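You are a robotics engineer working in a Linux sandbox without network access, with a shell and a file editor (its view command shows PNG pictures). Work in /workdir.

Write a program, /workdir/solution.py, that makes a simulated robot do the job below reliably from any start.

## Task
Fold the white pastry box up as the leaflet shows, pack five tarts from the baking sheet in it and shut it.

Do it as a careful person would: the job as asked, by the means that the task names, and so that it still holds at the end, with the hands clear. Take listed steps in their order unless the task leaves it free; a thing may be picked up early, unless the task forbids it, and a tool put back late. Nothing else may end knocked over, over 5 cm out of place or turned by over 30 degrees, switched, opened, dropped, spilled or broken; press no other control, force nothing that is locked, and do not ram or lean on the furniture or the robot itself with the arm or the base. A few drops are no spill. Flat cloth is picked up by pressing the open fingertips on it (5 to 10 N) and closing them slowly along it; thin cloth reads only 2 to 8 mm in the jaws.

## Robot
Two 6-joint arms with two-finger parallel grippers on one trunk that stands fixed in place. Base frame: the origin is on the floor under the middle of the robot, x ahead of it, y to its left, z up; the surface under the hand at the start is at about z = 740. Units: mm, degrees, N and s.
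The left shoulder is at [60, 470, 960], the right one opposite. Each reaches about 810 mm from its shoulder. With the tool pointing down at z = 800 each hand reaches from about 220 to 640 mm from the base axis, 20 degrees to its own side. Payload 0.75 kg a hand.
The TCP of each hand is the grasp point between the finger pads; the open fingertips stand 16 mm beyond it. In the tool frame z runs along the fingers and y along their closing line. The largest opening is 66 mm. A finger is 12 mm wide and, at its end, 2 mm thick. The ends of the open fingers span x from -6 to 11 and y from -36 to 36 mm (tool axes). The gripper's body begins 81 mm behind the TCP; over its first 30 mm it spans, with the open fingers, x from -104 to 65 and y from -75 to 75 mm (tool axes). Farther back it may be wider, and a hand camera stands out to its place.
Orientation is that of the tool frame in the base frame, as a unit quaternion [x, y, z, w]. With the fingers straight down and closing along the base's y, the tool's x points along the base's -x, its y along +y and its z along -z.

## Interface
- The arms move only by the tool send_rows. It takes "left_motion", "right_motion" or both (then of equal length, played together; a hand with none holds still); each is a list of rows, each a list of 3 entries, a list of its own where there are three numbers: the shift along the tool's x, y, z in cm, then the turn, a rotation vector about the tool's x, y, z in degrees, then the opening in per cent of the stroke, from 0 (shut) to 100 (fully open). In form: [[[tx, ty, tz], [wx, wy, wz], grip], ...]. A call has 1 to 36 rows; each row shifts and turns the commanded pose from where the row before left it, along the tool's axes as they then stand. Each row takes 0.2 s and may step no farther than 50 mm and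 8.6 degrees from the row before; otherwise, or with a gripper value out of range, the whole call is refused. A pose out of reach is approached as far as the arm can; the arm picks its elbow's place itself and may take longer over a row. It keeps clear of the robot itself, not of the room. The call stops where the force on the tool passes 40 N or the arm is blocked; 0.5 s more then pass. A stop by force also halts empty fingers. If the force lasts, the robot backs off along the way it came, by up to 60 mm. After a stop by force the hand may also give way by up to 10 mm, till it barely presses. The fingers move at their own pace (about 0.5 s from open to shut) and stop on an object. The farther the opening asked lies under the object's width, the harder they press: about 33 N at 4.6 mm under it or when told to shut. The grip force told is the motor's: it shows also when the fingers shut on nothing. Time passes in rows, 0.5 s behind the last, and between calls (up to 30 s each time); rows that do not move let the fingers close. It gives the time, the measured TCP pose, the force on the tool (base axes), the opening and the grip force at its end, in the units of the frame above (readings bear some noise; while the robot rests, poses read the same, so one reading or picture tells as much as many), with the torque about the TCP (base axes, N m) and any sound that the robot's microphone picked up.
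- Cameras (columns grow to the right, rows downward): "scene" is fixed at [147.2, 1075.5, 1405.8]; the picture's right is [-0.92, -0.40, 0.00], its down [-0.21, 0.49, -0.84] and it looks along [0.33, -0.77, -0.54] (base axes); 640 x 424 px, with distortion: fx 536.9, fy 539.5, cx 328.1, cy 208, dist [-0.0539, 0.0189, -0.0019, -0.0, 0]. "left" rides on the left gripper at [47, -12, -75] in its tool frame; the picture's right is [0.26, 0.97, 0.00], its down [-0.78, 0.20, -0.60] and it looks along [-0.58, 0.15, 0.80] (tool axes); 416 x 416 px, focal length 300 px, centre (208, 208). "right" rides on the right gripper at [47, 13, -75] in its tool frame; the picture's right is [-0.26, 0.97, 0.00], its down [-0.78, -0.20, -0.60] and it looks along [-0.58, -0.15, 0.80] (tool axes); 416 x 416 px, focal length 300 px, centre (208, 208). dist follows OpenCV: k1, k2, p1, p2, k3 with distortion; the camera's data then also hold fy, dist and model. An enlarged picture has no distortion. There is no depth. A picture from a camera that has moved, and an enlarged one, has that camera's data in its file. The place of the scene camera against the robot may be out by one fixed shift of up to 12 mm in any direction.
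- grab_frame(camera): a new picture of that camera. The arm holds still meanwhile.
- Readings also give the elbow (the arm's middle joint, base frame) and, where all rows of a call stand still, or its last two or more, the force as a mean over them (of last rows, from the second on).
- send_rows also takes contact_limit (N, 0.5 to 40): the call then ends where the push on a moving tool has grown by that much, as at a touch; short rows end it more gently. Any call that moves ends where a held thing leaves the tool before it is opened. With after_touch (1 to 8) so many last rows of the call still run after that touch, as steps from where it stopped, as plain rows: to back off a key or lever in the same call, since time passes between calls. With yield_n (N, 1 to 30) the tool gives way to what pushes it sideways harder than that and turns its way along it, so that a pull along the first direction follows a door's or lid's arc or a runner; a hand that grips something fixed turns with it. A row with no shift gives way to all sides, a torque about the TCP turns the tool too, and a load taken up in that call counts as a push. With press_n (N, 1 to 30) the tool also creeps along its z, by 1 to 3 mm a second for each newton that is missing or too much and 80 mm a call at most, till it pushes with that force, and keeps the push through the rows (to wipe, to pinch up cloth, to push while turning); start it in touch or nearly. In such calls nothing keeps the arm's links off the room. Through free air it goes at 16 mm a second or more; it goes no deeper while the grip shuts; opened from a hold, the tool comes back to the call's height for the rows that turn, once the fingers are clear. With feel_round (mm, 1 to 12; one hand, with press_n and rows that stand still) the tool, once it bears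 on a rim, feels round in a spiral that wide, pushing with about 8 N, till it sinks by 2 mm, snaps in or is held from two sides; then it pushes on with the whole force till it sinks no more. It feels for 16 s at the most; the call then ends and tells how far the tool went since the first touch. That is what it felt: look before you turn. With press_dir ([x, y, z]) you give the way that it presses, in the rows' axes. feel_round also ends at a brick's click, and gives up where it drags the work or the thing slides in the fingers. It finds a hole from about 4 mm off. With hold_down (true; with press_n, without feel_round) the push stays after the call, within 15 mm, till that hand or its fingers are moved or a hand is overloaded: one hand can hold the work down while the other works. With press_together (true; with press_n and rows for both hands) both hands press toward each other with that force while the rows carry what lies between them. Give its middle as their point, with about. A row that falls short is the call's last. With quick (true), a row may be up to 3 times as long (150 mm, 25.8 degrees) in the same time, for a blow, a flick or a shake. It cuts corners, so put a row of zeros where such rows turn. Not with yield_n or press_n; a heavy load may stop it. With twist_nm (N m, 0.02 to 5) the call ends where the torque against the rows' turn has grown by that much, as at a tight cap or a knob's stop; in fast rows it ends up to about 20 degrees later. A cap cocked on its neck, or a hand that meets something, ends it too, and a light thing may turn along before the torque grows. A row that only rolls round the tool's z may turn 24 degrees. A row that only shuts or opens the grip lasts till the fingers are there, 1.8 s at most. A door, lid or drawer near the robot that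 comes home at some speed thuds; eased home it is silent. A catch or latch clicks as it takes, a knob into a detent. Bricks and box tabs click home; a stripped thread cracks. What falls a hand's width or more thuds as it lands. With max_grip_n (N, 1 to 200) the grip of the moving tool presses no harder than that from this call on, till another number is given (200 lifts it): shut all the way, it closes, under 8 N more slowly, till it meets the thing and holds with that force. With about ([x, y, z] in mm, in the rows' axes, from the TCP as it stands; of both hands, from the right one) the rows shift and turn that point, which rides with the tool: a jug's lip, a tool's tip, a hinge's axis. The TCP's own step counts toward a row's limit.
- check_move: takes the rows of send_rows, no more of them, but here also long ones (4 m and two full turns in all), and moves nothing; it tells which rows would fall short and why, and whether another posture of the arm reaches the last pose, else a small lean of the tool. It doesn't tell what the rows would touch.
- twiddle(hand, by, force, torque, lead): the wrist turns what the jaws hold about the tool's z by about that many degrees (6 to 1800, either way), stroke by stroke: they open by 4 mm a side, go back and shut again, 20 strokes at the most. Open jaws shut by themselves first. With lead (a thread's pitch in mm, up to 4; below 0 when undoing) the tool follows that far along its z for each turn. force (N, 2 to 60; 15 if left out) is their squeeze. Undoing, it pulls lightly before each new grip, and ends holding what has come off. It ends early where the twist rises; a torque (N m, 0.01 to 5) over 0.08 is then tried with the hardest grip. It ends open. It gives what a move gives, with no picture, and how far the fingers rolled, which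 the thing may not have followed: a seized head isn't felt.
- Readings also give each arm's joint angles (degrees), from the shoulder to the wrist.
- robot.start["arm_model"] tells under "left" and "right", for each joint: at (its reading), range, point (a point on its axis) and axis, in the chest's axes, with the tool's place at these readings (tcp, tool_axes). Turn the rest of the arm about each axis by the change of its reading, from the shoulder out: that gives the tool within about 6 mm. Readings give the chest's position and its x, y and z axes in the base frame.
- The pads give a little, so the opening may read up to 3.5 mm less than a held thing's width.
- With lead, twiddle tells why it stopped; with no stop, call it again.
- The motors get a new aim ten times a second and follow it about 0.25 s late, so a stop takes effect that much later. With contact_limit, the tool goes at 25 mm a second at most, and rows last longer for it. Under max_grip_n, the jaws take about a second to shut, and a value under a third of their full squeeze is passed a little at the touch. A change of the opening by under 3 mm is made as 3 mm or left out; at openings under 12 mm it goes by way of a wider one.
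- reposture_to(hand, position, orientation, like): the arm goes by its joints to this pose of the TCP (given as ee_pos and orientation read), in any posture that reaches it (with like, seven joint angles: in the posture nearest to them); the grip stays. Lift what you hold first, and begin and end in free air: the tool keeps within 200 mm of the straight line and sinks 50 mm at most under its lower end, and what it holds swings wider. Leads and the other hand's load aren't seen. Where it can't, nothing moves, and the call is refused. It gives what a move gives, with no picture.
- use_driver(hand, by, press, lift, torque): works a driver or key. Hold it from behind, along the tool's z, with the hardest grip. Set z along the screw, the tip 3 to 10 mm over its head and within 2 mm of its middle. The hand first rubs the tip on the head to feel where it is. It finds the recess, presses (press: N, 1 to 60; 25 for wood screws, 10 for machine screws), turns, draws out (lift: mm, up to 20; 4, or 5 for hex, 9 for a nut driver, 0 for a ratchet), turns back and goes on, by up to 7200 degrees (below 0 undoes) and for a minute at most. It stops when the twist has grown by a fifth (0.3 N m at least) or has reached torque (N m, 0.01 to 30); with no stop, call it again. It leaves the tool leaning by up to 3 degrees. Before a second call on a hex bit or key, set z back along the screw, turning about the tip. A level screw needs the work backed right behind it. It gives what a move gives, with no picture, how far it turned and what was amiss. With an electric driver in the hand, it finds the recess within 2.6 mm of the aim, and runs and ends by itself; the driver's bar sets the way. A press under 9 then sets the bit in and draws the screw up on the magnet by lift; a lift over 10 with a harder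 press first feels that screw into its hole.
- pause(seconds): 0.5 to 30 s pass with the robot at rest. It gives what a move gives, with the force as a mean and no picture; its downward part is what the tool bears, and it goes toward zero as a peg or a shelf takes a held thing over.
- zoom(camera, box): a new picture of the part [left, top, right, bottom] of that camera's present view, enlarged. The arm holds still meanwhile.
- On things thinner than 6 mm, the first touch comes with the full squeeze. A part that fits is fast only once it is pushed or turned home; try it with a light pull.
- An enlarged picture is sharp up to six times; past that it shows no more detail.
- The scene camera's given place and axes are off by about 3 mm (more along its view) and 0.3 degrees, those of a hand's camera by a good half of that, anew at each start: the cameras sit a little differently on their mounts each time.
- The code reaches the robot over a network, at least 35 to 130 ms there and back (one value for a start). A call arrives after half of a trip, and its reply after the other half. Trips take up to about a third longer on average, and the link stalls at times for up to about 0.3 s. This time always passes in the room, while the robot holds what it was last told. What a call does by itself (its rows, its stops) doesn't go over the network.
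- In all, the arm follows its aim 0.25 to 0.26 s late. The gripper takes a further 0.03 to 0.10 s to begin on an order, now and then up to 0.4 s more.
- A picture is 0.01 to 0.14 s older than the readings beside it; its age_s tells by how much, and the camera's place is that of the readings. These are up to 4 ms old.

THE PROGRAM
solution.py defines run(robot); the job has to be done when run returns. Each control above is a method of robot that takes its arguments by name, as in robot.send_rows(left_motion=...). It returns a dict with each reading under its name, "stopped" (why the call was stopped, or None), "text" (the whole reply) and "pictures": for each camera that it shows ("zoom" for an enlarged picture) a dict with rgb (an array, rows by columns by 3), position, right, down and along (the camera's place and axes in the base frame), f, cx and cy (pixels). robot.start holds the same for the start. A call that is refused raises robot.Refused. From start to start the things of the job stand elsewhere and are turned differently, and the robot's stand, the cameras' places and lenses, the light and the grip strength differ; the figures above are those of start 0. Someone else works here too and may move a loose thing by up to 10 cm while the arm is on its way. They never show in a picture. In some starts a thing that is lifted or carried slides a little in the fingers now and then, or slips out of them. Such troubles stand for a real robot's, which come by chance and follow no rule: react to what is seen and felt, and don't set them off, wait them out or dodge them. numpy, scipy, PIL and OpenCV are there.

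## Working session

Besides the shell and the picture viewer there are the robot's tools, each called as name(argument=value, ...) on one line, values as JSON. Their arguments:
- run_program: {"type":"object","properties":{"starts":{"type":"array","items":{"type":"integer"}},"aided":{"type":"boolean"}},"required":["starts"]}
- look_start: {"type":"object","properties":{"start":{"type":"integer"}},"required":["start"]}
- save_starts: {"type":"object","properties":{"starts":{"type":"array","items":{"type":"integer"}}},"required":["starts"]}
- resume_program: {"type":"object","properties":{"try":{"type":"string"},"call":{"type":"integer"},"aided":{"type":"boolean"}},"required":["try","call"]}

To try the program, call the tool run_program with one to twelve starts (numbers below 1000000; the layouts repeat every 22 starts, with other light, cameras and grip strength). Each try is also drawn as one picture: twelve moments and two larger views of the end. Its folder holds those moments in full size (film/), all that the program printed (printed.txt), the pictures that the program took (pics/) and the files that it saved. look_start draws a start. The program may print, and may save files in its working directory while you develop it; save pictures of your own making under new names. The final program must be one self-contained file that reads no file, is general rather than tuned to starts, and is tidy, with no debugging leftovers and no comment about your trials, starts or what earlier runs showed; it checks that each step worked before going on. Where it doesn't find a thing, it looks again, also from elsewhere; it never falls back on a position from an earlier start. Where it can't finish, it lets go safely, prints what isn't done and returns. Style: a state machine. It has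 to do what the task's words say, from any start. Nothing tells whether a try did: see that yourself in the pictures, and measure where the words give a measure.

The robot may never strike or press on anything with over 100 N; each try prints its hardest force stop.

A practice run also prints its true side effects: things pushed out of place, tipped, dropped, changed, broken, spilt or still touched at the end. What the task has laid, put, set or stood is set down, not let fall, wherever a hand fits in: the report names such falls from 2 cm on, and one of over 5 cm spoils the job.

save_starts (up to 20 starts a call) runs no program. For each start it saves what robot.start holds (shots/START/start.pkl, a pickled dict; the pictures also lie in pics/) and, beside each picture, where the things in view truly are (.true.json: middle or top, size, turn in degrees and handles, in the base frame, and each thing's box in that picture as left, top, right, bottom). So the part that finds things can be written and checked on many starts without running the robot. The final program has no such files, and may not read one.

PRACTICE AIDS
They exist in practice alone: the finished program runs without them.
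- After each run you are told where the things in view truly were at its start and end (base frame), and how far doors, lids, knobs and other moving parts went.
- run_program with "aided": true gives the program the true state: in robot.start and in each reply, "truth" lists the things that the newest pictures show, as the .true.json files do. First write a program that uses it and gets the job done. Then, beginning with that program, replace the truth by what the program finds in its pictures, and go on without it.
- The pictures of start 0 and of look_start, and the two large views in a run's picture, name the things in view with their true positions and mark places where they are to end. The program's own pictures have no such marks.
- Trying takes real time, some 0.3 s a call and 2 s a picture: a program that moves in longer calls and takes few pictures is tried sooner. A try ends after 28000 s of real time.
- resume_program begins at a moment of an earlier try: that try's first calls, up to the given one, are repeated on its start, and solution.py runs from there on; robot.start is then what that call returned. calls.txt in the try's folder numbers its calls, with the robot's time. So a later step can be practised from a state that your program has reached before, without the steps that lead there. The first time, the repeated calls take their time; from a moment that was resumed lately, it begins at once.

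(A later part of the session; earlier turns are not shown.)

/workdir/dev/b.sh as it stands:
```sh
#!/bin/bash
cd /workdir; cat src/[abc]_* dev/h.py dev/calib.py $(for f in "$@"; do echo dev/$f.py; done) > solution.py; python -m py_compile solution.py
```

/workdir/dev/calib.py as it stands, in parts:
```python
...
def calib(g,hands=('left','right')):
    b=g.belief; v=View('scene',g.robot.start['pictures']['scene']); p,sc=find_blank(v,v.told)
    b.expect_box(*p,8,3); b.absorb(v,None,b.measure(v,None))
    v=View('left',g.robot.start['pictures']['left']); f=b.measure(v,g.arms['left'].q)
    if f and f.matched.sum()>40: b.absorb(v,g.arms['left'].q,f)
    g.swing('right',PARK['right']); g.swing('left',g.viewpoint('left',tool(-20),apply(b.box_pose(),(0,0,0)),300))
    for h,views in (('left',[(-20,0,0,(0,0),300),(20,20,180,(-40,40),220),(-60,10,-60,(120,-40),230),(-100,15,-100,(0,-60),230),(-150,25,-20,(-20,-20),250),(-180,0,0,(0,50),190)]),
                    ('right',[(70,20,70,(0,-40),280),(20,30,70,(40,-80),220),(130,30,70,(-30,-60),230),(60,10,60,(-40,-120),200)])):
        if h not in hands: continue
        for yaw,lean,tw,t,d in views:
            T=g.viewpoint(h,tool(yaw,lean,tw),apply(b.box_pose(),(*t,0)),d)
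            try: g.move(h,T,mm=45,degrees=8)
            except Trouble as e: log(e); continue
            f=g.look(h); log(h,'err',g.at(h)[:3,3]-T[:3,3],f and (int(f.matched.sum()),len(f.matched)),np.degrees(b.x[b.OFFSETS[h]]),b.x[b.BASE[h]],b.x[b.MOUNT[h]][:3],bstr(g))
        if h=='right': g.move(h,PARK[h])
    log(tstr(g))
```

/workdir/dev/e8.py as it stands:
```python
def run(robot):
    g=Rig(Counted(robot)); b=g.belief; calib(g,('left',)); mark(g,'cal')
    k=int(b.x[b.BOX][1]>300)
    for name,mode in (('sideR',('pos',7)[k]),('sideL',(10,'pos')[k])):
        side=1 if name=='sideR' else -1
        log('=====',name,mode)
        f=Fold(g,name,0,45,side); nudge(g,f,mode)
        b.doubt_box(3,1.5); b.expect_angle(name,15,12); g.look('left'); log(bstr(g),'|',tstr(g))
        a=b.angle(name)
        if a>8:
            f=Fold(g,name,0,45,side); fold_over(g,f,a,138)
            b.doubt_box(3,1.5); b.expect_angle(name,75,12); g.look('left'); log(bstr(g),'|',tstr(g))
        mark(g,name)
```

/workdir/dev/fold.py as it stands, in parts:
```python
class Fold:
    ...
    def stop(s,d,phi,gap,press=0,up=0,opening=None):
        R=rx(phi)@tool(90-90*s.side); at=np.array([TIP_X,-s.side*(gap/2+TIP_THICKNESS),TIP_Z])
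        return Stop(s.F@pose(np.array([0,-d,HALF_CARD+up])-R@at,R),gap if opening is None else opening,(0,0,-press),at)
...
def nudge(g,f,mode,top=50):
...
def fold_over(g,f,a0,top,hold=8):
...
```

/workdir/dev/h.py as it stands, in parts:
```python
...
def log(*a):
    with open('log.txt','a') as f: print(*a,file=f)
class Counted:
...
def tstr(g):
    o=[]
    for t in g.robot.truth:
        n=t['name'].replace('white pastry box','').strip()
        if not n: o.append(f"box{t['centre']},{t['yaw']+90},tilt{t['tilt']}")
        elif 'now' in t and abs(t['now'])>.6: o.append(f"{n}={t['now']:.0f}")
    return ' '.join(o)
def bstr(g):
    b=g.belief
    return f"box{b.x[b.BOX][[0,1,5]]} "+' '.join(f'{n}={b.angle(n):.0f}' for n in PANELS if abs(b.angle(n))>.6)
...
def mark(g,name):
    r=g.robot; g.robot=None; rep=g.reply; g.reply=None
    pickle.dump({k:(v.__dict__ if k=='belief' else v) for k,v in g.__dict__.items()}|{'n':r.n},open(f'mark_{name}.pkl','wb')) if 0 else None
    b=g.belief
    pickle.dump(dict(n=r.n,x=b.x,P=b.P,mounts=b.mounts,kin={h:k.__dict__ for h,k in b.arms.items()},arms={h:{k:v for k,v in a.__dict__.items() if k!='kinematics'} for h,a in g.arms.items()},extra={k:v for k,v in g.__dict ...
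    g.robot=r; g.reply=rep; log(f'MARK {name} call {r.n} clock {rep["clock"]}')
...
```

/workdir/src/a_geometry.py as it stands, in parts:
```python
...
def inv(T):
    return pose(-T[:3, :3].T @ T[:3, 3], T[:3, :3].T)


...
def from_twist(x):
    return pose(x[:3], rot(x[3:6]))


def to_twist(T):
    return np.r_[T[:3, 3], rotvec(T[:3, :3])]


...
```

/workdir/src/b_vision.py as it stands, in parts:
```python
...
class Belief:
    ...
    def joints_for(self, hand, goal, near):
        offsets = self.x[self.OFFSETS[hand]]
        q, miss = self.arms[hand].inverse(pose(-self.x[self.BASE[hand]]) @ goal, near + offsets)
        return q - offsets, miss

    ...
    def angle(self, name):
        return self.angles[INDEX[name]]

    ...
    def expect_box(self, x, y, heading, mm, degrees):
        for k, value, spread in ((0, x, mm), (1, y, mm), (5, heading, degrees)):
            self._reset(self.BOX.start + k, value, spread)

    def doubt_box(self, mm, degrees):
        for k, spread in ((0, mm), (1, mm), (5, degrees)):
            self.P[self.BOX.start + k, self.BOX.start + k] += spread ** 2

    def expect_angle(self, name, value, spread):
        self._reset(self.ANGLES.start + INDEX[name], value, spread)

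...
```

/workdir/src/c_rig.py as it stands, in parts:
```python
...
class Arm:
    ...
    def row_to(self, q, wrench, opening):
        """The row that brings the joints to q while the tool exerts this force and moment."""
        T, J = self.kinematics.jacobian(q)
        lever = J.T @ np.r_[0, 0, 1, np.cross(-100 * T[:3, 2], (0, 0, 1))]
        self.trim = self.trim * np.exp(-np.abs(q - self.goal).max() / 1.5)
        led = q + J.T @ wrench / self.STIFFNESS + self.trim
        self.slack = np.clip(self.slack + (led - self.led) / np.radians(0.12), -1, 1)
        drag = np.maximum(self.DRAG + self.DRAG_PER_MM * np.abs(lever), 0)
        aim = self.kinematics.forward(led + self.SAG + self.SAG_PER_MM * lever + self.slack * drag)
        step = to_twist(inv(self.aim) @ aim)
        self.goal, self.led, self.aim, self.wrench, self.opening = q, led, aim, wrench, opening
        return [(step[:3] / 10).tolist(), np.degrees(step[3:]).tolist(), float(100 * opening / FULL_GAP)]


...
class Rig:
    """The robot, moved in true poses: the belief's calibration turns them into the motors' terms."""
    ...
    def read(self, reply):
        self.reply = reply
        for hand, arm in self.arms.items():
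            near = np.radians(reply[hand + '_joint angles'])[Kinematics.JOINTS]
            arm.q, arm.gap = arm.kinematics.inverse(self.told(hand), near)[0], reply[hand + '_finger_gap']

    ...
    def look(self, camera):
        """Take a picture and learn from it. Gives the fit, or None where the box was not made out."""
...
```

```bash
cd /workdir && cat dev/lay.py dev/lay2.py dev/sheet.py && python dev/lay2.py; ls -la dev/v.png; cat runs/017_start12/log.txt | tail -12
```

```text
import json,glob,numpy as np,cv2,pickle
exec(open('src/a_geometry.py').read())
L={}
for s in range(20):
    th={}
    for f in glob.glob(f'shots/{s}/**/*.true.json',recursive=True):
        d=json.load(open(f)); d=d if isinstance(d,list) else d.get('things',d)
        for t in d: th.setdefault(t['name']+(str(t['centre']) if t['name']=='tart' else ''),t)
    L[s]=th
pickle.dump(L,open('dev/lay.pkl','wb'))
print(L[0].keys()); print([v for k,v in L[0].items() if 'box' not in k][:8])
import pickle,numpy as np,cv2
exec(open('src/a_geometry.py').read())
L=pickle.load(open('dev/lay.pkl','rb'))
W=np.full((4*400,5*330,3),255,np.uint8)
for s,th in L.items():
    def px(p): p=np.array(p); return np.int32(np.c_[s%5*330+(650-p[:,1])*.3, s//5*400+(950-p[:,0])*.3+60])
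    b=th.get('white pastry box'); 
    if not b: print(s,'no box',list(th)); continue
    B=pose(b['centre'],rz(b['yaw']+90))
    for p in PANELS.values(): cv2.polylines(W,[px(apply(B,np.c_[p[3],np.zeros(len(p[3]))]))],True,(0,0,0))
    T=[t['centre'] for t in th.values() if t['name']=='tart']
    for c in px(T) if T else []: cv2.circle(W,tuple(int(v) for v in c),8,(0,0,200))
    for t in th.values():
        if 'box' not in t['name'] and t['name']!='tart':
            w,h=t['size'][:2]; cv2.polylines(W,[px(apply(pose(t['centre'],rz(t['yaw'])),[(w/2,h/2,0),(-w/2,h/2,0),(-w/2,-h/2,0),(w/2,-h/2,0)]))],True,(200,0,0))
    cv2.polylines(W,[px([(190,-450),(190,650),(865,650),(865,-450)])],True,(0,160,0))
    for y in (470,-470): cv2.ellipse(W,tuple(int(v) for v in px([(60,y)])[0]),(180,180),0,270 if y>0 else 180,360 if y>0 else 270,(200,200,200))
    cv2.putText(W,str(s),(s%5*330+10,s//5*400+50),0,1,(0,0,0))
    print(s,b['centre'][:2],b['yaw']+90,len(T),[(t['name'],t['centre'][:2],t['yaw']) for t in th.values() if 'box' not in t['name'] and t['name']!='tart'], np.mean(T,0)[:2].round() if T else '')
cv2.imwrite('dev/v.png',W)
import sys,glob,cv2,numpy as np
# sheet.py run pattern cols width [indices]
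d=sorted(glob.glob(f'runs/{sys.argv[1]}*'))[-1]; fs=sorted(glob.glob(f'{d}/{sys.argv[2]}*.jpg'),key=lambda f:int(''.join(c for c in f.split('/')[-1] if c.isdigit()))); c=int(sys.argv[3]); w=int(sys.argv[4])
if len(sys.argv)>5:
    keep=[int(x) for x in sys.argv[5:]]; fs=[f for f in fs if int(''.join(c for c in f.split('/')[-1] if c.isdigit())) in keep]
ims=[cv2.imread(f) for f in fs]; ims=[cv2.resize(i,(w,int(i.shape[0]*w/i.shape[1])),interpolation=cv2.INTER_AREA) for i in ims]; h=max(i.shape[0] for i in ims)
W=np.zeros((h*((len(ims)+c-1)//c),w*c,3),np.uint8)
for k,(i,f) in enumerate(zip(ims,fs)):
    if 'fit' in f.split('/')[-1]: cv2.putText(i,f.split('/')[-1][3:-4],(5,15),0,.5,(0,255,255),1)
    W[k//c*h:k//c*h+i.shape[0],k%c*w:k%c*w+w]=i
cv2.imwrite('dev/v.png',W)
0 [317.0, 130.0] -10.0 5 [] [ 366. -119.]
1 [402.0, 285.0] -3.0 5 [('baking sheet', [352.0, -94.0], 3.0)] [344. -94.]
2 [387.0, 241.0] 2.0 5 [] [446. -99.]
3 [433.0, 244.0] 23.0 5 [('baking sheet', [384.0, -69.0], 16.0)] [377. -71.]
4 [365.0, 339.0] 3.0 5 [('baking sheet', [410.0, -52.0], 36.0)] [404. -56.]
5 [396.0, 208.0] 13.0 5 [('baking sheet', [371.0, -91.0], -47.0)] [366. -85.]
6 [377.0, 318.0] 0.0 5 [('baking sheet', [487.0, -43.0], -133.0)] [492. -37.]
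7 [323.0, 147.0] 32.0 5 [('baking sheet', [379.0, -269.0], 5.0)] [ 371. -270.]
8 [300.0, 224.0] -10.0 5 [('baking sheet', [439.0, -101.0], -143.0)] [445. -96.]
9 [252.0, 225.0] 2.0 5 [] [389. -88.]
10 [315.0, 187.0] 8.0 5 [] [559. -93.]
11 [347.0, 117.0] 18.0 5 [('baking sheet', [434.0, -163.0], -115.0)] [ 437. -156.]
12 [340.0, 175.0] 6.0 5 [] [ 442. -132.]
13 [332.0, 233.0] -32.0 5 [] [ 508. -140.]
14 [293.0, 112.0] 18.0 5 [('baking sheet', [379.0, -186.0], 32.0)] [ 373. -190.]
15 [338.0, 277.0] 3.0 5 [('baking sheet', [413.0, -35.0], 136.0)] [419. -41.]
16 [348.0, 258.0] -14.0 5 [] [441. -63.]
17 [312.0, 84.0] 3.0 5 [] [ 443. -232.]
18 [320.0, 159.0] 21.0 5 [('baking sheet', [382.0, -120.0], 117.0)] [ 386. -127.]
19 [396.0, 314.0] -5.0 5 [] [469. -56.]
-rw-r--r-- 1 agent agent 129212 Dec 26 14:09 dev/v.png
left err [ 0.4  1.2 -0.4] (326, 418) [-0.2  0.4 -0.3 -1.4  1.2 -2.1] [ 1.9 -2.3 -0.5] [-0.5  0.4  0.4] box[338.7 176.2   5.6] 
left err [-1.7  0.2  0.2] (187, 205) [ 0.2  0.5 -0.3 -1.5  1.3 -1.6] [ 1.9 -1.9 -0.1] [0.1 1.6 1.9] box[339.  175.6   5.7] 
left err [-1.6  1.   0.2] (106, 142) [ 0.3  0.3 -0.2 -1.5  1.5 -1.5] [ 1.9 -2.1 -0.4] [-0.5  2.1  2.5] box[339.  176.    5.7] 
left err [-0.2 -0.4  0.2] (101, 182) [ 0.3  0.2 -0.2 -1.7  1.4 -1.4] [ 2.  -2.1 -0.3] [-0.8  2.1  2.7] box[339.  175.9   5.7] 
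left err [-0.1  0.6 -0. ] (192, 242) [ 0.3  0.3 -0.2 -1.7  1.5 -1.3] [ 1.9 -2.1 -0.6] [-0.6  2.2  2.6] box[339.  176.    5.7] 
left err [0.6 0.5 0.1] (129, 229) [ 0.3  0.3 -0.2 -1.6  1.4 -1.4] [ 2.  -2.   0.3] [-1.   1.8  3. ] box[339.  175.7   5.7] 
box[340.0, 175.0, 741.0],6.0,tilt0
MARK cal call 14 clock 16.3
===== sideR pos
above A [ -0.6 -19.    9.6] B [-0.8 49.5  6.1] phi -2.9 gap 66.0 grip 0.0 F [-2.9  4.   0.4]
down A [ -1.4 -18.5   0.5] B [-1.9 49.8 -2.5] phi -2.6 gap 65.8 grip 0.0 F [ 1.6 -1.7 18.3]
squeeze A [ -1.3 -16.4   0.6] B [-1.9 45.4 -1.6] phi -2.0 gap 59.4 grip 2.5 F [ 5.8 -7.6  5.3]
```

View /workdir/dev/v.png

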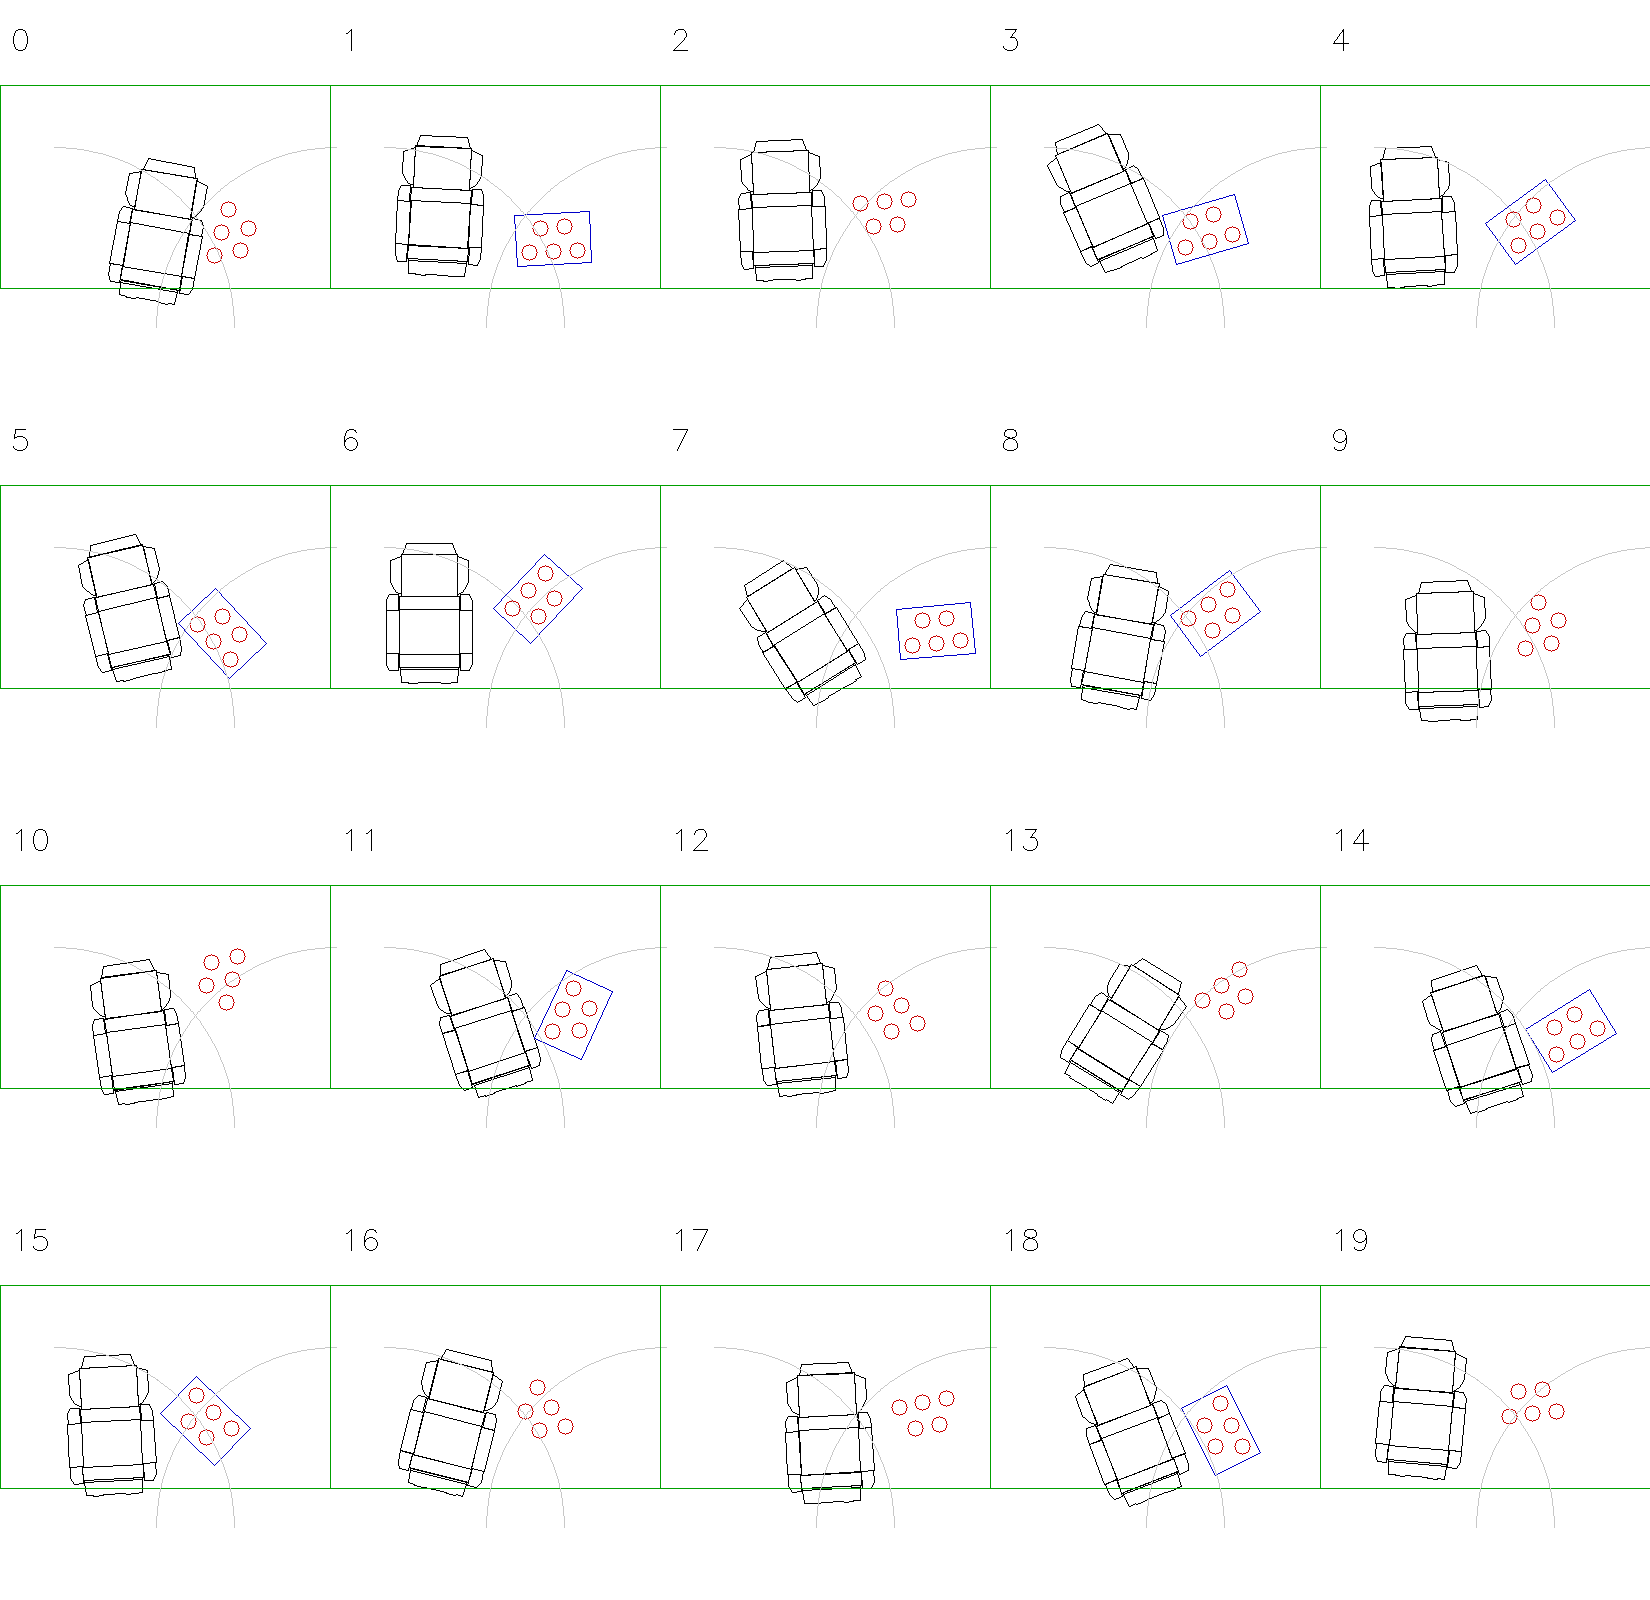

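```bash
cd /workdir && python - <<'E'
import re
s=open('src/c_rig.py').read()
s=s.replace("""        step = to_twist(inv(self.aim) @ aim)
        self.goal, self.led, self.aim, self.wrench, self.opening = q, led, aim, wrench, opening
""","""        step = to_twist(inv(self.aim) @ aim)
        step /= max(1, np.linalg.norm(step[:3]) / 49, np.degrees(np.linalg.norm(step[3:])) / 8.5)
        self.goal, self.led, self.aim, self.wrench, self.opening = q, led, self.aim @ from_twist(step), wrench, opening
""")
open('src/c_rig.py','w').write(s)
s=open('dev/calib.py').read()
s=s.replace("mm=45,degrees=8","mm=42,degrees=7.5").replace(",(-150,25,-20,(-20,-20),250),(-180,0,0,(0,50),190)]",",(30,20,-90,(-20,-20),250),(0,0,0,(0,-60),170)]")
open('dev/calib.py','w').write(s)
open('dev/e8.py','w').write('''def run(robot):
    g=Rig(Counted(robot)); b=g.belief
    try:
        calib(g,('left',)); mark(g,'cal')
        k=int(b.x[b.BOX][1]>300)
        for name,mode in (('sideR',('pos',7)[k]),('sideL',(10,'pos')[k])):
            side=-1 if name=='sideR' else 1
            log('=====',name,mode)
            f=Fold(g,name,0,45,side); nudge(g,f,mode)
            b.doubt_box(3,1.5); b.expect_angle(name,15,12); g.look('left'); log(bstr(g),'|',tstr(g))
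            a=b.angle(name)
            if a>8:
                f=Fold(g,name,0,45,side); fold_over(g,f,a,138)
                b.doubt_box(3,1.5); b.expect_angle(name,75,12); g.look('left'); log(bstr(g),'|',tstr(g))
            mark(g,name)
    except Exception: log(traceback.format_exc()[-600:])
''')
E
dev/b.sh fold e8
cat > dev/dry.py <<'E'
import pickle,sys,numpy as np
src=''.join(open(f).read() for f in ('src/a_geometry.py','src/b_vision.py','src/c_rig.py','dev/fold.py'))
exec(src); np.set_printoptions(precision=0,suppress=True,linewidth=200)
def cs(a): return np.cos(np.radians(a)),np.sin(np.radians(a))
class R: start=pickle.load(open('shots/0/start.pkl','rb'))
g=Rig(R)
for xy in ((340,175,6),(365,339,3),(387,241,2),(312,84,3)):
  g.belief.expect_box(*xy,1,1)
  for name in('sideR','sideL'):
    for side in (1,-1):
        f=Fold(g,name,0,45,side); o=[]
        for phi in (0,20,40):
            q,m=g.belief.joints_for('left',f.stop(20,phi,50).place,g.arms['left'].kinematics.home if phi==0 else q); o.append(f'{np.degrees(q)} {m:.0f}')
        print(xy,name,side,*o)
E
python dev/dry.py
```

```text
(340, 175, 6) sideR 1 [  54.   44.   82.   -0.   54. -120.] 0 [  49.   35.  101.   23.   29. -144.] 0 [  43.   33.  114.   89.   25. -175.] 132
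(340, 175, 6) sideR -1 [54. 44. 81.  0. 55. 60.] 0 [ 49.  36. 100.  23.  30.  36.] 0 [ 43.  33. 114.  88.  25. -32.] 0
(340, 175, 6) sideL 1 [ 35.  23. 125.   0.  32.  41.] 0 [ 43.  29. 113. -16.  54.  60.] 0 [ 49.  40.  98. -22.  77.  67.] 0
(340, 175, 6) sideL -1 [  35.   23.  126.   -0.   32. -139.] 0 [  44.   29.  113.  -16.   54. -119.] 0 [  50.   40.   99.  -22.   77. -112.] 0
(365, 339, 3) sideR 1 [  38.   30.  111.   -0.   39. -139.] 0 [  28.   25.  122.   39.   28. -175.] 27 [  17.   27.  128.   79.   38. -175.] 194
(365, 339, 3) sideR -1 [ 37.  30. 110.   0.  40.  40.] 0 [ 28.  25. 121.  38.  28.  -2.] 0 [ 17.  28. 127.  78.  38. -50.] 0
(365, 339, 3) sideL 1 [  5.  20. 131.   0.  29.   8.] 0 [ 18.  23. 127. -29.  42.  45.] 0 [ 29.  31. 120. -39.  60.  61.] 0
(365, 339, 3) sideL -1 [   5.   19.  132.   -0.   28. -172.] 0 [  18.   22.  128.  -29.   41. -135.] 0 [  29.   30.  121.  -39.   60. -118.] 0
(387, 241, 2) sideR 1 [  46.   40.   90.   -0.   50. -132.] 0 [  39.   34.  104.   29.   32. -163.] 0 [  31.   33.  114.   77.   34. -175.] 140
(387, 241, 2) sideR -1 [45. 41. 89.  0. 51. 47.] 0 [ 38.  34. 103.  29.  33.  17.] 0 [ 30.  33. 113.  76.  34. -34.] 0
(387, 241, 2) sideL 1 [ 21.  25. 121.   0.  34.  23.] 0 [ 31.  29. 113. -22.  51.  49.] 0 [ 39.  39. 102. -31.  71.  59.] 0
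(387, 241, 2) sideL -1 [  21.   24.  122.   -0.   34. -157.] 0 [  31.   29.  114.  -22.   51. -131.] 0 [  39.   38.  103.  -31.   71. -120.] 0
(312, 84, 3) sideR 1 [  63.   55.   59.   -0.   66. -114.] 0 [  59.   43.   84.   16.   36. -130.] 0 [  55.   39.  101.   78.   21. -175.] 62
(312, 84, 3) sideR -1 [62. 56. 58.  0. 66. 65.] 0 [58. 44. 84. 16. 36. 50.] 0 [ 54.  39. 101.  77.  21. -12.] 0
(312, 84, 3) sideL 1 [ 48.  28. 115.   0.  37.  51.] 0 [ 55.  36.  99. -12.  62.  65.] 0 [ 59.  48.  81. -18.  87.  69.] 0
(312, 84, 3) sideL -1 [  49.   27.  116.   -0.   37. -128.] 0 [  55.   36.  100.  -12.   62. -115.] 0 [  59.   48.   82.  -17.   87. -111.] 0
```

run_program(starts=[2,4,12,19], aided=true)

```text
start 2: the program ran to its end; ended at 52 s after 41 calls; force stops 1, the hardest at 40 N; side effects: none; picture: runs/018_start2/film.png
truly, at the start (base frame, mm): white pastry box middle [387.0, 241.0, 741.0], turned -88.0 degrees; tart middle [484.0, -177.0, 753.0], turned -16.0 degrees; white pastry box inside top [388.0, 241.0, 743.0], turned -88.0 degrees; tart middle [478.0, -97.0, 753.0], turned -96.0 degrees; tart middle [401.0, -143.0, 753.0], turned -56.0 degrees; tart middle [396.0, -63.0, 753.0], turned -136.0 degrees; tart middle [473.0, -17.0, 753.0], turned -176.0 degrees; white pastry box front wall middle [290.0, 238.0, 741.0], turned to -0.0 degrees (shut 90.0, open 0.0); white pastry box wall top middle [264.0, 238.0, 741.0], turned to -0.0 degrees (shut 90.0, open 0.0); white pastry box right side middle [390.0, 120.0, 741.0], turned to 0.0 degrees (shut 90.0, open 0.0); white pastry box inner wall middle [239.0, 237.0, 741.0], turned to 0.0 degrees (shut 90.0, open 0.0); white pastry box right front ear middle [291.0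, 117.0, 741.0], turned to -0.0 degrees (shut 90.0, open 0.0); white pastry box back wall middle [483.0, 244.0, 741.0], turned to -0.0 degrees (shut 90.0, open 0.0); white pastry box left side middle [383.0, 363.0, 741.0], turned to 0.0 degrees (shut 90.0, open 0.0); white pastry box left front ear middle [284.0, 360.0, 741.0], turned to -0.0 degrees (shut 90.0, open 0.0); white pastry box right back ear middle [486.0, 123.0, 741.0], turned to 0.0 degrees (shut 90.0, open 0.0)
truly, at the end (base frame, mm): white pastry box middle [392.0, 222.0, 741.0], turned -87.0 degrees; tart middle [484.0, -177.0, 753.0], turned -16.0 degrees; tart middle [478.0, -97.0, 753.0], turned -96.0 degrees; tart middle [401.0, -143.0, 753.0], turned -56.0 degrees; tart middle [396.0, -63.0, 753.0], turned -136.0 degrees; tart middle [473.0, -17.0, 753.0], turned -176.0 degrees; white pastry box left side middle [386.0, 341.0, 751.0], turned to 23.9 degrees (shut 90.0, open 0.0); white pastry box left back ear middle [482.0, 346.0, 751.0], turned to 0.1 degrees (shut 90.0, open 0.0); white pastry box left front ear middle [287.0, 336.0, 751.0], turned to 0.1 degrees (shut 90.0, open 0.0); white pastry box back wall middle [489.0, 227.0, 742.0], turned to 0.1 degrees (shut 90.0, open 0.0); white pastry box front wall middle [295.0, 217.0, 742.0], turned to 0.4 degrees (shut 90.0, open 0.0); white pastry box wall top middle [269.0, 215.0, 742.0], turned to -0.0 degrees (shut 90.0, open 0.0); white pastry box inner wall middle [244.0, 214.0, 742.0], turned to -0.0 degrees (shut 90.0, open 0.0); white pastry box left lid wing middle [577.0, 343.0, 742.0], turned to 0.1 degrees (shut 90.0, open 0.0); white pastry box lid middle [580.0, 231.0, 742.0], turned to -0.1 degrees (shut 90.0, open 0.0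); white pastry box right side middle [398.0, 100.0, 742.0], turned to 0.4 degrees (shut 90.0, open 0.0)
truly, parts that move: white pastry box front wall turns from 90 (shut) to 0 (open) degrees: -0 at the start, -0 to 0.4 on the way, 0.4 at the end; white pastry box wall top turns from 90 (shut) to 0 (open) degrees: -0 at the start, -0 to -0 on the way, -0 at the end; white pastry box right side turns from 90 (shut) to 0 (open) degrees: 0 at the start, 0 to 0.5 on the way, 0.4 at the end; white pastry box inner wall turns from 90 (shut) to 0 (open) degrees: 0 at the start, 0 to 0 on the way, -0 at the end; white pastry box right front ear turns from 90 (shut) to 0 (open) degrees: -0 at the start, -0 to -0 on the way, 0 at the end; white pastry box back wall turns from 90 (shut) to 0 (open) degrees: -0 at the start, -0 to 0.1 on the way, 0.1 at the end; white pastry box left side turns from 90 (shut) to 0 (open) degrees: 0 at the start, 0 to 51.4 on the way, 23.9 at the end; white pastry box left front ear turns from 90 (shut) to 0 (open) degrees: -0 at the start, -0 to 0.1 on the way, 0.1 at the end

start 4: the program ran to its end; ended at 44 s after 36 calls; force stops 0; side effects: none; picture: runs/018_start4/film.png
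truly, at the start (base frame, mm): white pastry box middle [365.0, 339.0, 741.0], turned -87.0 degrees; tart middle [331.0, -10.0, 753.0], turned -164.0 degrees; white pastry box inside top [367.0, 339.0, 743.0], turned -87.0 degrees; tart middle [424.0, -140.0, 753.0], turned 36.0 degrees; tart middle [466.0, -61.0, 753.0], turned 76.0 degrees; tart middle [378.0, -75.0, 753.0], turned 116.0 degrees; tart middle [419.0, 4.0, 753.0], turned 156.0 degrees; baking sheet middle [410.0, -52.0, 744.0], turned 36.0 degrees; white pastry box right side middle [370.0, 218.0, 741.0], turned to 0.0 degrees (shut 90.0, open 0.0); white pastry box right front ear middle [271.0, 214.0, 741.0], turned to -0.0 degrees (shut 90.0, open 0.0); white pastry box right back ear middle [466.0, 222.0, 741.0], turned to 0.0 degrees (shut 90.0, open 0.0); white pastry box front wall middle [268.0, 335.0, 741.0], turned to -0.0 degrees (shut 90.0, open 0.0); white pastry box wall top middle [243.0, 334.0, 741.0], turned to -0.0 degrees (shut 90.0, open 0.0); white pastry box back wall middle [462.0, 344.0, 741.0], turned to -0.0 degrees (shut 90.0, open 0.0); white pastry box inner wall middle [217.0, 333.0, 741.0], turned to 0.0 degrees (shut 90.0, open 0.0); white pastry box right lid wing middle [561.0, 236.0, 741.0], turned to 0.0 degrees (shut 90.0, open 0.0)
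truly, at the end (base frame, mm): white pastry box middle [364.0, 339.0, 742.0], turned -87.0 degrees; white pastry box inside top [366.0, 339.0, 743.0], turned -87.0 degrees; tart middle [424.0, -140.0, 753.0], turned 36.0 degrees; tart middle [466.0, -61.0, 753.0], turned 76.0 degrees; tart middle [378.0, -75.0, 753.0], turned 116.0 degrees; white pastry box left side middle [359.0, 460.0, 742.0], turned to 0.5 degrees (shut 90.0, open 0.0); white pastry box left back ear middle [455.0, 464.0, 742.0], turned to 0.3 degrees (shut 90.0, open 0.0); white pastry box left front ear middle [260.0, 456.0, 742.0], turned to 0.2 degrees (shut 90.0, open 0.0); white pastry box back wall middle [461.0, 343.0, 742.0], turned to -0.0 degrees (shut 90.0, open 0.0); white pastry box front wall middle [268.0, 334.0, 742.0], turned to 0.1 degrees (shut 90.0, open 0.0); white pastry box wall top middle [242.0, 333.0, 742.0], turned to -0.0 degrees (shut 90.0, open 0.0); white pastry box inner wall middle [216.0, 332.0, 742.0], turned to -0.0 degrees (shut 90.0, open 0.0); white pastry box left lid wing middle [550.0, 459.0, 742.0], turned to 0.0 degrees (shut 90.0, open 0.0); white pastry box lid middle [552.0, 347.0, 742.0], turned to 0.0 degrees (shut 90.0, open 0.0); white pastry box right side middle [370.0, 217.0, 742.0], turned to 0.2 degrees (shut 90.0, open 0.0); white pastry box right back ear middle [466.0, 222.0, 742.0], turned to 0.2 degrees (shut 90.0, open 0.0)
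truly, parts that move: white pastry box right side turns from 90 (shut) to 0 (open) degrees: 0 at the start, 0 to 1.3 on the way, 0.2 at the end; white pastry box right front ear turns from 90 (shut) to 0 (open) degrees: -0 at the start, -0 to -0 on the way, 0 at the end; white pastry box right back ear turns from 90 (shut) to 0 (open) degrees: 0 at the start, 0 to 0.2 on the way, 0.2 at the end; white pastry box front wall turns from 90 (shut) to 0 (open) degrees: -0 at the start, -0 to 0.1 on the way, 0.1 at the end; white pastry box wall top turns from 90 (shut) to 0 (open) degrees: -0 at the start, -0 to -0 on the way, -0 at the end; white pastry box back wall turns from 90 (shut) to 0 (open) degrees: -0 at the start, -0 to 0.1 on the way, -0 at the end; white pastry box inner wall turns from 90 (shut) to 0 (open) degrees: 0 at the start, 0 to 0 on the way, -0 at the end; white pastry box right lid wing turns from 90 (shut) to 0 (open) degrees: 0 at the start, 0 to 0.1 on the way, 0.1 at the end

start 12: the program ran to its end; ended at 43 s after 34 calls; force stops 0; side effects: none; picture: runs/018_start12/film.png
truly, at the start (base frame, mm): white pastry box middle [340.0, 175.0, 741.0], turned -84.0 degrees; tart middle [380.0, -123.0, 753.0], turned -108.0 degrees; white pastry box inside top [342.0, 176.0, 743.0], turned -84.0 degrees; tart middle [440.0, -69.0, 753.0], turned 172.0 degrees; tart middle [464.0, -156.0, 753.0], turned -148.0 degrees; tart middle [523.0, -102.0, 753.0], turned 132.0 degrees; tart middle [404.0, -209.0, 753.0], turned -68.0 degrees; white pastry box back wall middle [437.0, 185.0, 741.0], turned to -0.0 degrees (shut 90.0, open 0.0); white pastry box left back ear middle [424.0, 306.0, 741.0], turned to 0.0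 degrees (shut 90.0, open 0.0); white pastry box lid middle [528.0, 194.0, 741.0], turned to -0.0 degrees (shut 90.0, open 0.0); white pastry box left side middle [329.0, 296.0, 741.0], turned to 0.0 degrees (shut 90.0, open 0.0); white pastry box right back ear middle [448.0, 64.0, 741.0], turned to 0.0 degrees (shut 90.0, open 0.0); white pastry box left lid wing middle [520.0, 305.0, 741.0], turned to 0.0 degrees (shut 90.0, open 0.0); white pastry box right side middle [352.0, 54.0, 741.0], turned to 0.0 degrees (shut 90.0, open 0.0); white pastry box front wall middle [244.0, 166.0, 741.0], turned to -0.0 degrees (shut 90.0, open 0.0); white pastry box right lid wing middle [541.0, 83.0, 741.0], turned to 0.0 degrees (shut 90.0, open 0.0)
truly, at the end (base frame, mm): white pastry box middle [340.0, 176.0, 741.0], turned -85.0 degrees; tart middle [380.0, -123.0, 753.0], turned -108.0 degrees; tart middle [440.0, -69.0, 753.0], turned 172.0 degrees; tart middle [464.0, -156.0, 753.0], turned -148.0 degrees; tart middle [523.0, -102.0, 753.0], turned 132.0 degrees; tart middle [404.0, -209.0, 753.0], turned -68.0 degrees; white pastry box left side middle [329.0, 297.0, 742.0], turned to 0.2 degrees (shut 90.0, open 0.0); white pastry box left back ear middle [424.0, 306.0, 742.0], turned to 0.2 degrees (shut 90.0, open 0.0); white pastry box left front ear middle [230.0, 287.0, 742.0], turned to 0.0 degrees (shut 90.0, open 0.0); white pastry box back wall middle [437.0, 185.0, 742.0], turned to 0.0 degrees (shut 90.0, open 0.0); white pastry box front wall middle [244.0, 167.0, 742.0], turned to 0.1 degrees (shut 90.0, open 0.0); white pastry box wall top middle [218.0, 164.0, 742.0], turned to -0.0 degrees (shut 90.0, open 0.0); white pastry box inner wall middle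 [193.0, 162.0, 742.0], turned to -0.0 degrees (shut 90.0, open 0.0); white pastry box left lid wing middle [520.0, 305.0, 742.0], turned to 0.1 degrees (shut 90.0, open 0.0); white pastry box lid middle [528.0, 194.0, 742.0], turned to -0.0 degrees (shut 90.0, open 0.0); white pastry box right side middle [352.0, 55.0, 742.0], turned to 0.5 degrees (shut 90.0, open 0.0)
truly, parts that move: white pastry box back wall turns from 90 (shut) to 0 (open) degrees: -0 at the start, -0 to 0.1 on the way, 0 at the end; white pastry box left back ear turns from 90 (shut) to 0 (open) degrees: 0 at the start, 0 to 0.2 on the way, 0.2 at the end; white pastry box lid turns from 90 (shut) to 0 (open) degrees: -0 at the start, -0.1 to -0 on the way, -0 at the end; white pastry box left side turns from 90 (shut) to 0 (open) degrees: 0 at the start, 0 to 0.2 on the way, 0.2 at the end; white pastry box right back ear turns from 90 (shut) to 0 (open) degrees: 0 at the start, 0 to 0.2 on the way, 0.2 at the end; white pastry box left lid wing turns from 90 (shut) to 0 (open) degrees: 0 at the start, 0 to 0.1 on the way, 0.1 at the end; white pastry box right side turns from 90 (shut) to 0 (open) degrees: 0 at the start, 0 to 0.7 on the way, 0.5 at the end; white pastry box front wall turns from 90 (shut) to 0 (open) degrees: -0 at the start, -0 to 0.1 on the way, 0.1 at the end

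start 19: the program ran to its end; ended at 42 s after 32 calls; force stops 0; side effects: none; picture: runs/018_start19/film.png
truly, at the start (base frame, mm): white pastry box middle [396.0, 314.0, 741.0], turned -95.0 degrees; tart middle [437.0, -59.0, 753.0], turned 85.0 degrees; white pastry box inside top [398.0, 314.0, 743.0], turned -95.0 degrees; tart middle [445.0, -139.0, 753.0], turned 5.0 degrees; tart middle [513.0, -12.0, 753.0], turned 125.0 degrees; tart middle [430.0, 20.0, 753.0], turned 165.0 degrees; tart middle [520.0, -92.0, 753.0], turned 45.0 degrees; white pastry box right side middle [385.0, 193.0, 741.0], turned to 0.0 degrees (shut 90.0, open 0.0); white pastry box right back ear middle [481.0, 184.0, 741.0], turned to 0.0 degrees (shut 90.0, open 0.0); white pastry box back wall middle [493.0, 305.0, 741.0], turned to -0.0 degrees (shut 90.0, open 0.0); white pastry box right front ear middle [286.0, 202.0, 741.0], turned to -0.0 degrees (shut 90.0, open 0.0); white pastry box front wall middle [300.0, 323.0, 741.0], turned to -0.0 degrees (shut 90.0, open 0.0); white pastry box right lid wing middle [576.0, 185.0, 741.0], turned to 0.0 degrees (shut 90.0, open 0.0); white pastry box wall top middle [274.0, 325.0, 741.0], turned to -0.0 degrees (shut 90.0, open 0.0); white pastry box lid middle [584.0, 297.0, 741.0], turned to 0.0 degrees (shut 90.0, open 0.0); white pastry box inner wall middle [249.0, 328.0, 741.0], turned to 0.0 degrees (shut 90.0, open 0.0)
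truly, at the end (base frame, mm): white pastry box middle [396.0, 314.0, 741.0], turned -95.0 degrees; tart middle [437.0, -59.0, 753.0], turned 85.0 degrees; white pastry box inside top [397.0, 314.0, 743.0], turned -95.0 degrees; tart middle [445.0, -139.0, 753.0], turned 5.0 degrees; tart middle [513.0, -12.0, 753.0], turned 125.0 degrees; tart middle [430.0, 20.0, 753.0], turned 165.0 degrees; tart middle [520.0, -92.0, 753.0], turned 45.0 degrees; white pastry box left side middle [407.0, 435.0, 742.0], turned to 0.1 degrees (shut 90.0, open 0.0); white pastry box left back ear middle [502.0, 426.0, 742.0], turned to 0.2 degrees (shut 90.0, open 0.0); white pastry box left front ear middle [308.0, 444.0, 742.0], turned to 0.0 degrees (shut 90.0, open 0.0); white pastry box back wall middle [492.0, 305.0, 741.0], turned to 0.0 degrees (shut 90.0, open 0.0); white pastry box front wall middle [299.0, 323.0, 742.0], turned to 0.1 degrees (shut 90.0, open 0.0); white pastry box wall top middle [273.0, 325.0, 742.0], turned to -0.0 degrees (shut 90.0, open 0.0); white pastry box left lid wing middle [596.0, 408.0, 742.0], turned to 0.0 degrees (shut 90.0, open 0.0); white pastry box inner wall middle [248.0, 328.0, 742.0], turned to -0.0 degrees (shut 90.0, open 0.0); white pastry box lid middle [583.0, 297.0, 742.0], turned to -0.0 degrees (shut 90.0, open 0.0)
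truly, parts that move: white pastry box right side turns from 90 (shut) to 0 (open) degrees: 0 at the start, 0 to 0.4 on the way, 0.2 at the end; white pastry box right back ear turns from 90 (shut) to 0 (open) degrees: 0 at the start, 0 to 0.1 on the way, 0.1 at the end; white pastry box back wall turns from 90 (shut) to 0 (open) degrees: -0 at the start, -0 to 0.1 on the way, 0 at the end; white pastry box right front ear turns from 90 (shut) to 0 (open) degrees: -0 at the start, -0 to -0 on the way, 0 at the end; white pastry box front wall turns from 90 (shut) to 0 (open) degrees: -0 at the start, -0 to 0.1 on the way, 0.1 at the end; white pastry box right lid wing turns from 90 (shut) to 0 (open) degrees: 0 at the start, 0 to 0 on the way, 0 at the end; white pastry box wall top turns from 90 (shut) to 0 (open) degrees: -0 at the start, -0 to -0 on the way, -0 at the end; white pastry box lid turns from 90 (shut) to 0 (open) degrees: 0 at the start, -0.1 to 0 on the way, -0 at the end
```

```bash
cd /workdir && for s in 2 4 12 19; do echo "#### $s"; sed -n '/=====/,$p' runs/018_start$s/log.txt | cut -c1-200; done
```

```text
#### 2
===== sideR pos
above A [ -0.2 -20.3  10.7] B [-0.4 48.   7.1] phi -3.0 gap 65.9 grip 0.0 F [ 4.3 -5.7 -1.1]
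down A [  1.  -19.8   0.6] B [ 0.2 47.9 -2.5] phi -2.6 gap 65.3 grip 0.1 F [ 2.  -0.1 18.2]
squeeze A [  1.2 -18.    0.7] B [ 0.2 46.2 -2.1] phi -2.5 gap 61.7 grip 7.9 F [ 6.1 -5.4  9.4]
top A [  1.4 -13.    0.4] B [ 2.2 27.3 29.2] phi 35.6 gap 47.0 grip 0.0 F [-2.7  3.  20.2]
    nudged t None box[386.0, 242.0, 741.0],1.0,tilt0
    free t None box[386.0, 244.0, 742.0],1.0,tilt0
box[381.8 238.3   1.1] sideR=1 | box[386.0, 244.0, 742.0],1.0,tilt0
MARK sideR call 25 clock 30.2
===== sideL 10
above A [  1.2 -20.3   9.6] B [ 1.2 48.   6.1] phi -3.0 gap 65.9 grip 0.2 F [ 0.6 -0.7  2.9]
down A [ -0.3 -19.1   1.7] B [ 0.7 48.6 -1.6] phi -2.7 gap 65.3 grip 0.0 F [ 2.8 -3.1 14.5]
squeeze A [ -0.1 -15.1   1. ] B [ 0.4 46.1 -1. ] phi -1.9 gap 58.8 grip 9.1 F [ 1.1  1.3 19.2]
top A [  0.7 -12.3   1.1] B [ 0.1 34.5 28.4] phi 30.2 gap 51.7 grip 6.6 F [-1.5  6.1 17. ]
    nudged t None box[386.0, 246.0, 741.0],1.0,tilt0 left side=41
    free t None box[386.0, 238.0, 742.0],2.0,tilt0 left side=17
box[384.2 231.9   1.9] sideL=17 sideR=1 | box[386.0, 238.0, 742.0],2.0,tilt0 left side=17
down A [ -1.6 -18.8   0.9] B [-0.9 49.6  1.2] phi 0.3 gap 65.9 grip 0.1 F [-1.8  0.1 12.5]
half A [ -1.1 -12.2   0.3] B [-1.9 28.4 30.8] phi 36.9 gap 48.3 grip 1.6 F [-6.8 11.7 23.2]
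     t None box[386.0, 236.0, 741.0],2.0,tilt0 left side=51
   >> 41 ['stops so far: 1, the hardest at 40 N', 'stopped in row 7 (left hand): the force on the tool passed its limit at 40 N (the readings are from after the stop); the commanded pose is now the me
d_over
    g.move('left',*st[k:]); f.where(g,'top'); tr(g); g.wait(hold); tr(g,'held')
    ~~~~~~^^^^^^^^^^^^^^^^
  File "solution.py", line 609, in move
    self.play({hand: self.plan(hand, stops, mm, degrees)}, **options)
    ~~~~~~~~~^^^^^^^^^^^^^^^^^^^^^^^^^^^^^^^^^^^^^^^^^^^^^^^^^^^^^^^^
  File "solution.py", line 606, in play
    raise Trouble(f"a move was stopped: {self.reply['stopped']}")
<run_path>.Trouble: a move was stopped: stopped in row 7 (left hand): the force on the tool passed its limit at 40 N (the readings are from after the stop); the commanded pose is now the measured one

#### 4
===== sideR 7
above A [ -1.1 -19.4   9.4] B [-1.1 49.   5.9] phi -2.9 gap 66.0 grip 0.0 F [ 7.1 -6.5 -5.6]
down A [ -0.6 -20.9   0.6] B [-1.5 47.4 -2.4] phi -2.4 gap 65.8 grip 0.0 F [ 0.7  0.7 17.6]
squeeze A [ -0.6 -19.4   0.9] B [-1.5 45.6 -1. ] phi -1.6 gap 62.6 grip 6.3 F [ 6.6 -5.4  3.3]
top A [  2.7 -17.4  -0. ] B [ 3.2 18.3 20. ] phi 29.3 gap 38.4 grip 0.1 F [ 1.7 -0.5  8.4]
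    nudged t None box[363.0, 338.0, 741.0],2.0,tilt0
    free t None box[363.0, 341.0, 741.0],2.0,tilt0
box[367.3 344.9   2.7] sideR=1 | box[363.0, 341.0, 741.0],2.0,tilt0
MARK sideR call 25 clock 30.9
===== sideL pos
above A [ -0.7 -18.7   9.3] B [-0.7 49.2  5.9] phi -2.9 gap 65.5 grip 0.1 F [ 6.9  0.2 -7.1]
down A [ -2.9 -18.5   0.4] B [-1.3 49.1 -2.8] phi -2.7 gap 65.2 grip 0.1 F [-2.4 -1.  11.5]
squeeze A [ -3.1 -16.1   0.1] B [-1.8 45.9 -2.6] phi -2.5 gap 59.5 grip 0.6 F [-1.7 -0.4 15. ]
top A [ -4.2 -12.1  -0.7] B [-4.3 27.3 27.3] phi 35.4 gap 45.8 grip 0.0 F [-7.1  2.6 18. ]
    nudged t None box[362.0, 343.0, 741.0],3.0,tilt0
    free t None box[364.0, 339.0, 742.0],3.0,tilt0
box[368.1 341.4   3.3] sideL=1 sideR=1 | box[364.0, 339.0, 742.0],3.0,tilt0
MARK sideL call 36 clock 44.0
#### 12
===== sideR pos
above A [  0.1 -18.   12.7] B [ 0.1 50.4  9.7] phi -2.5 gap 66.0 grip 0.0 F [ 2.7 -3.9 -4.8]
down A [  1.2 -18.3   0.2] B [ 0.9 49.8 -2.8] phi -2.5 gap 65.6 grip 0.1 F [ 3.9 -4.9 15.5]
squeeze A [  1.  -16.5   0.5] B [ 0.7 45.8 -1.8] phi -2.1 gap 59.8 grip 3.8 F [  7.5 -10.8   3. ]
top A [  1.3 -14.   -0. ] B [ 2.6 26.8 29.7] phi 36.0 gap 48.0 grip 0.0 F [ 0.1 -1.3  6.2]
    nudged t None box[340.0, 175.0, 741.0],5.0,tilt0
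    free t None box[340.0, 177.0, 742.0],5.0,tilt0
box[337.3 177.2   5.4] sideR=3 | box[340.0, 177.0, 742.0],5.0,tilt0
MARK sideR call 25 clock 30.9
===== sideL 10
above A [  0.4 -19.5   9.5] B [ 0.3 48.9  6. ] phi -2.9 gap 66.0 grip 0.0 F [ 1.8 -1.4  3.7]
down A [ -0.6 -18.3   0.9] B [ 0.  49.4 -2.4] phi -2.7 gap 65.3 grip 0.2 F [ 3.3 -3.9 17.3]
squeeze A [ -0.7 -16.    0.5] B [-0.1 45.2 -1.6] phi -2.0 gap 58.7 grip 8.2 F [-4.2  4.1 18.9]
top A [ -0.9 -13.1  -0.1] B [-0.9 25.1 21.7] phi 29.7 gap 41.4 grip 0.0 F [-3.3  4.6 12. ]
    nudged t None box[339.0, 180.0, 741.0],5.0,tilt0
    free t None box[340.0, 176.0, 741.0],5.0,tilt0
box[338.2 176.    5.8] sideL=2 sideR=3 | box[340.0, 176.0, 741.0],5.0,tilt0
MARK sideL call 34 clock 42.9
#### 19
===== sideR 7
above A [ -1.1 -18.8   8.8] B [-1.1 49.6  5.5] phi -2.7 gap 65.9 grip 0.1 F [-5.9  5.9  3.7]
down A [ -2.3 -17.2   2.1] B [-2.3 50.6 -0.6] phi -2.3 gap 65.4 grip 0.0 F [-4.   4.5 18. ]
squeeze A [ -2.2 -17.    1.9] B [-3.2 45.6  0. ] phi -1.7 gap 60.2 grip 6.7 F [ 0.8  2.2 11.3]
top A [ -0.7 -15.    1.4] B [ 0.4 21.6 21.8] phi 29.1 gap 39.4 grip 0.0 F [ 2.7 -3.5 10.7]
    nudged t None box[395.0, 312.0, 741.0],-5.0,tilt0
    free t None box[395.0, 316.0, 742.0],-5.0,tilt0
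box[397.8 316.9  -5.5] sideR=1 | box[395.0, 316.0, 742.0],-5.0,tilt0
MARK sideR call 24 clock 31.1
===== sideL pos
above A [ -0.1 -18.9   8.9] B [-0.5 49.4  5.3] phi -3.0 gap 65.9 grip 0.1 F [3.1 0.  4.1]
down A [ -1.1 -18.    1.2] B [-1.1 49.7 -1.9] phi -2.6 gap 65.3 grip 0.0 F [-2.1 -1.3 22.8]
squeeze A [ -0.8 -16.2   1.1] B [-0.5 46.5 -1.4] phi -2.3 gap 60.3 grip 1.9 F [-1.7  0.5 24. ]
top A [ -0.9 -13.1   0.8] B [-1.4 28.2 29.6] phi 34.9 gap 47.8 grip 0.1 F [-5.6  3.8 23.5]
    nudged t None box[395.0, 316.0, 741.0],-5.0,tilt0
    free t None box[396.0, 314.0, 741.0],-5.0,tilt0
box[397.6 315.8  -5. ] sideR=1 | box[396.0, 314.0, 741.0],-5.0,tilt0
MARK sideL call 32 clock 41.8
```

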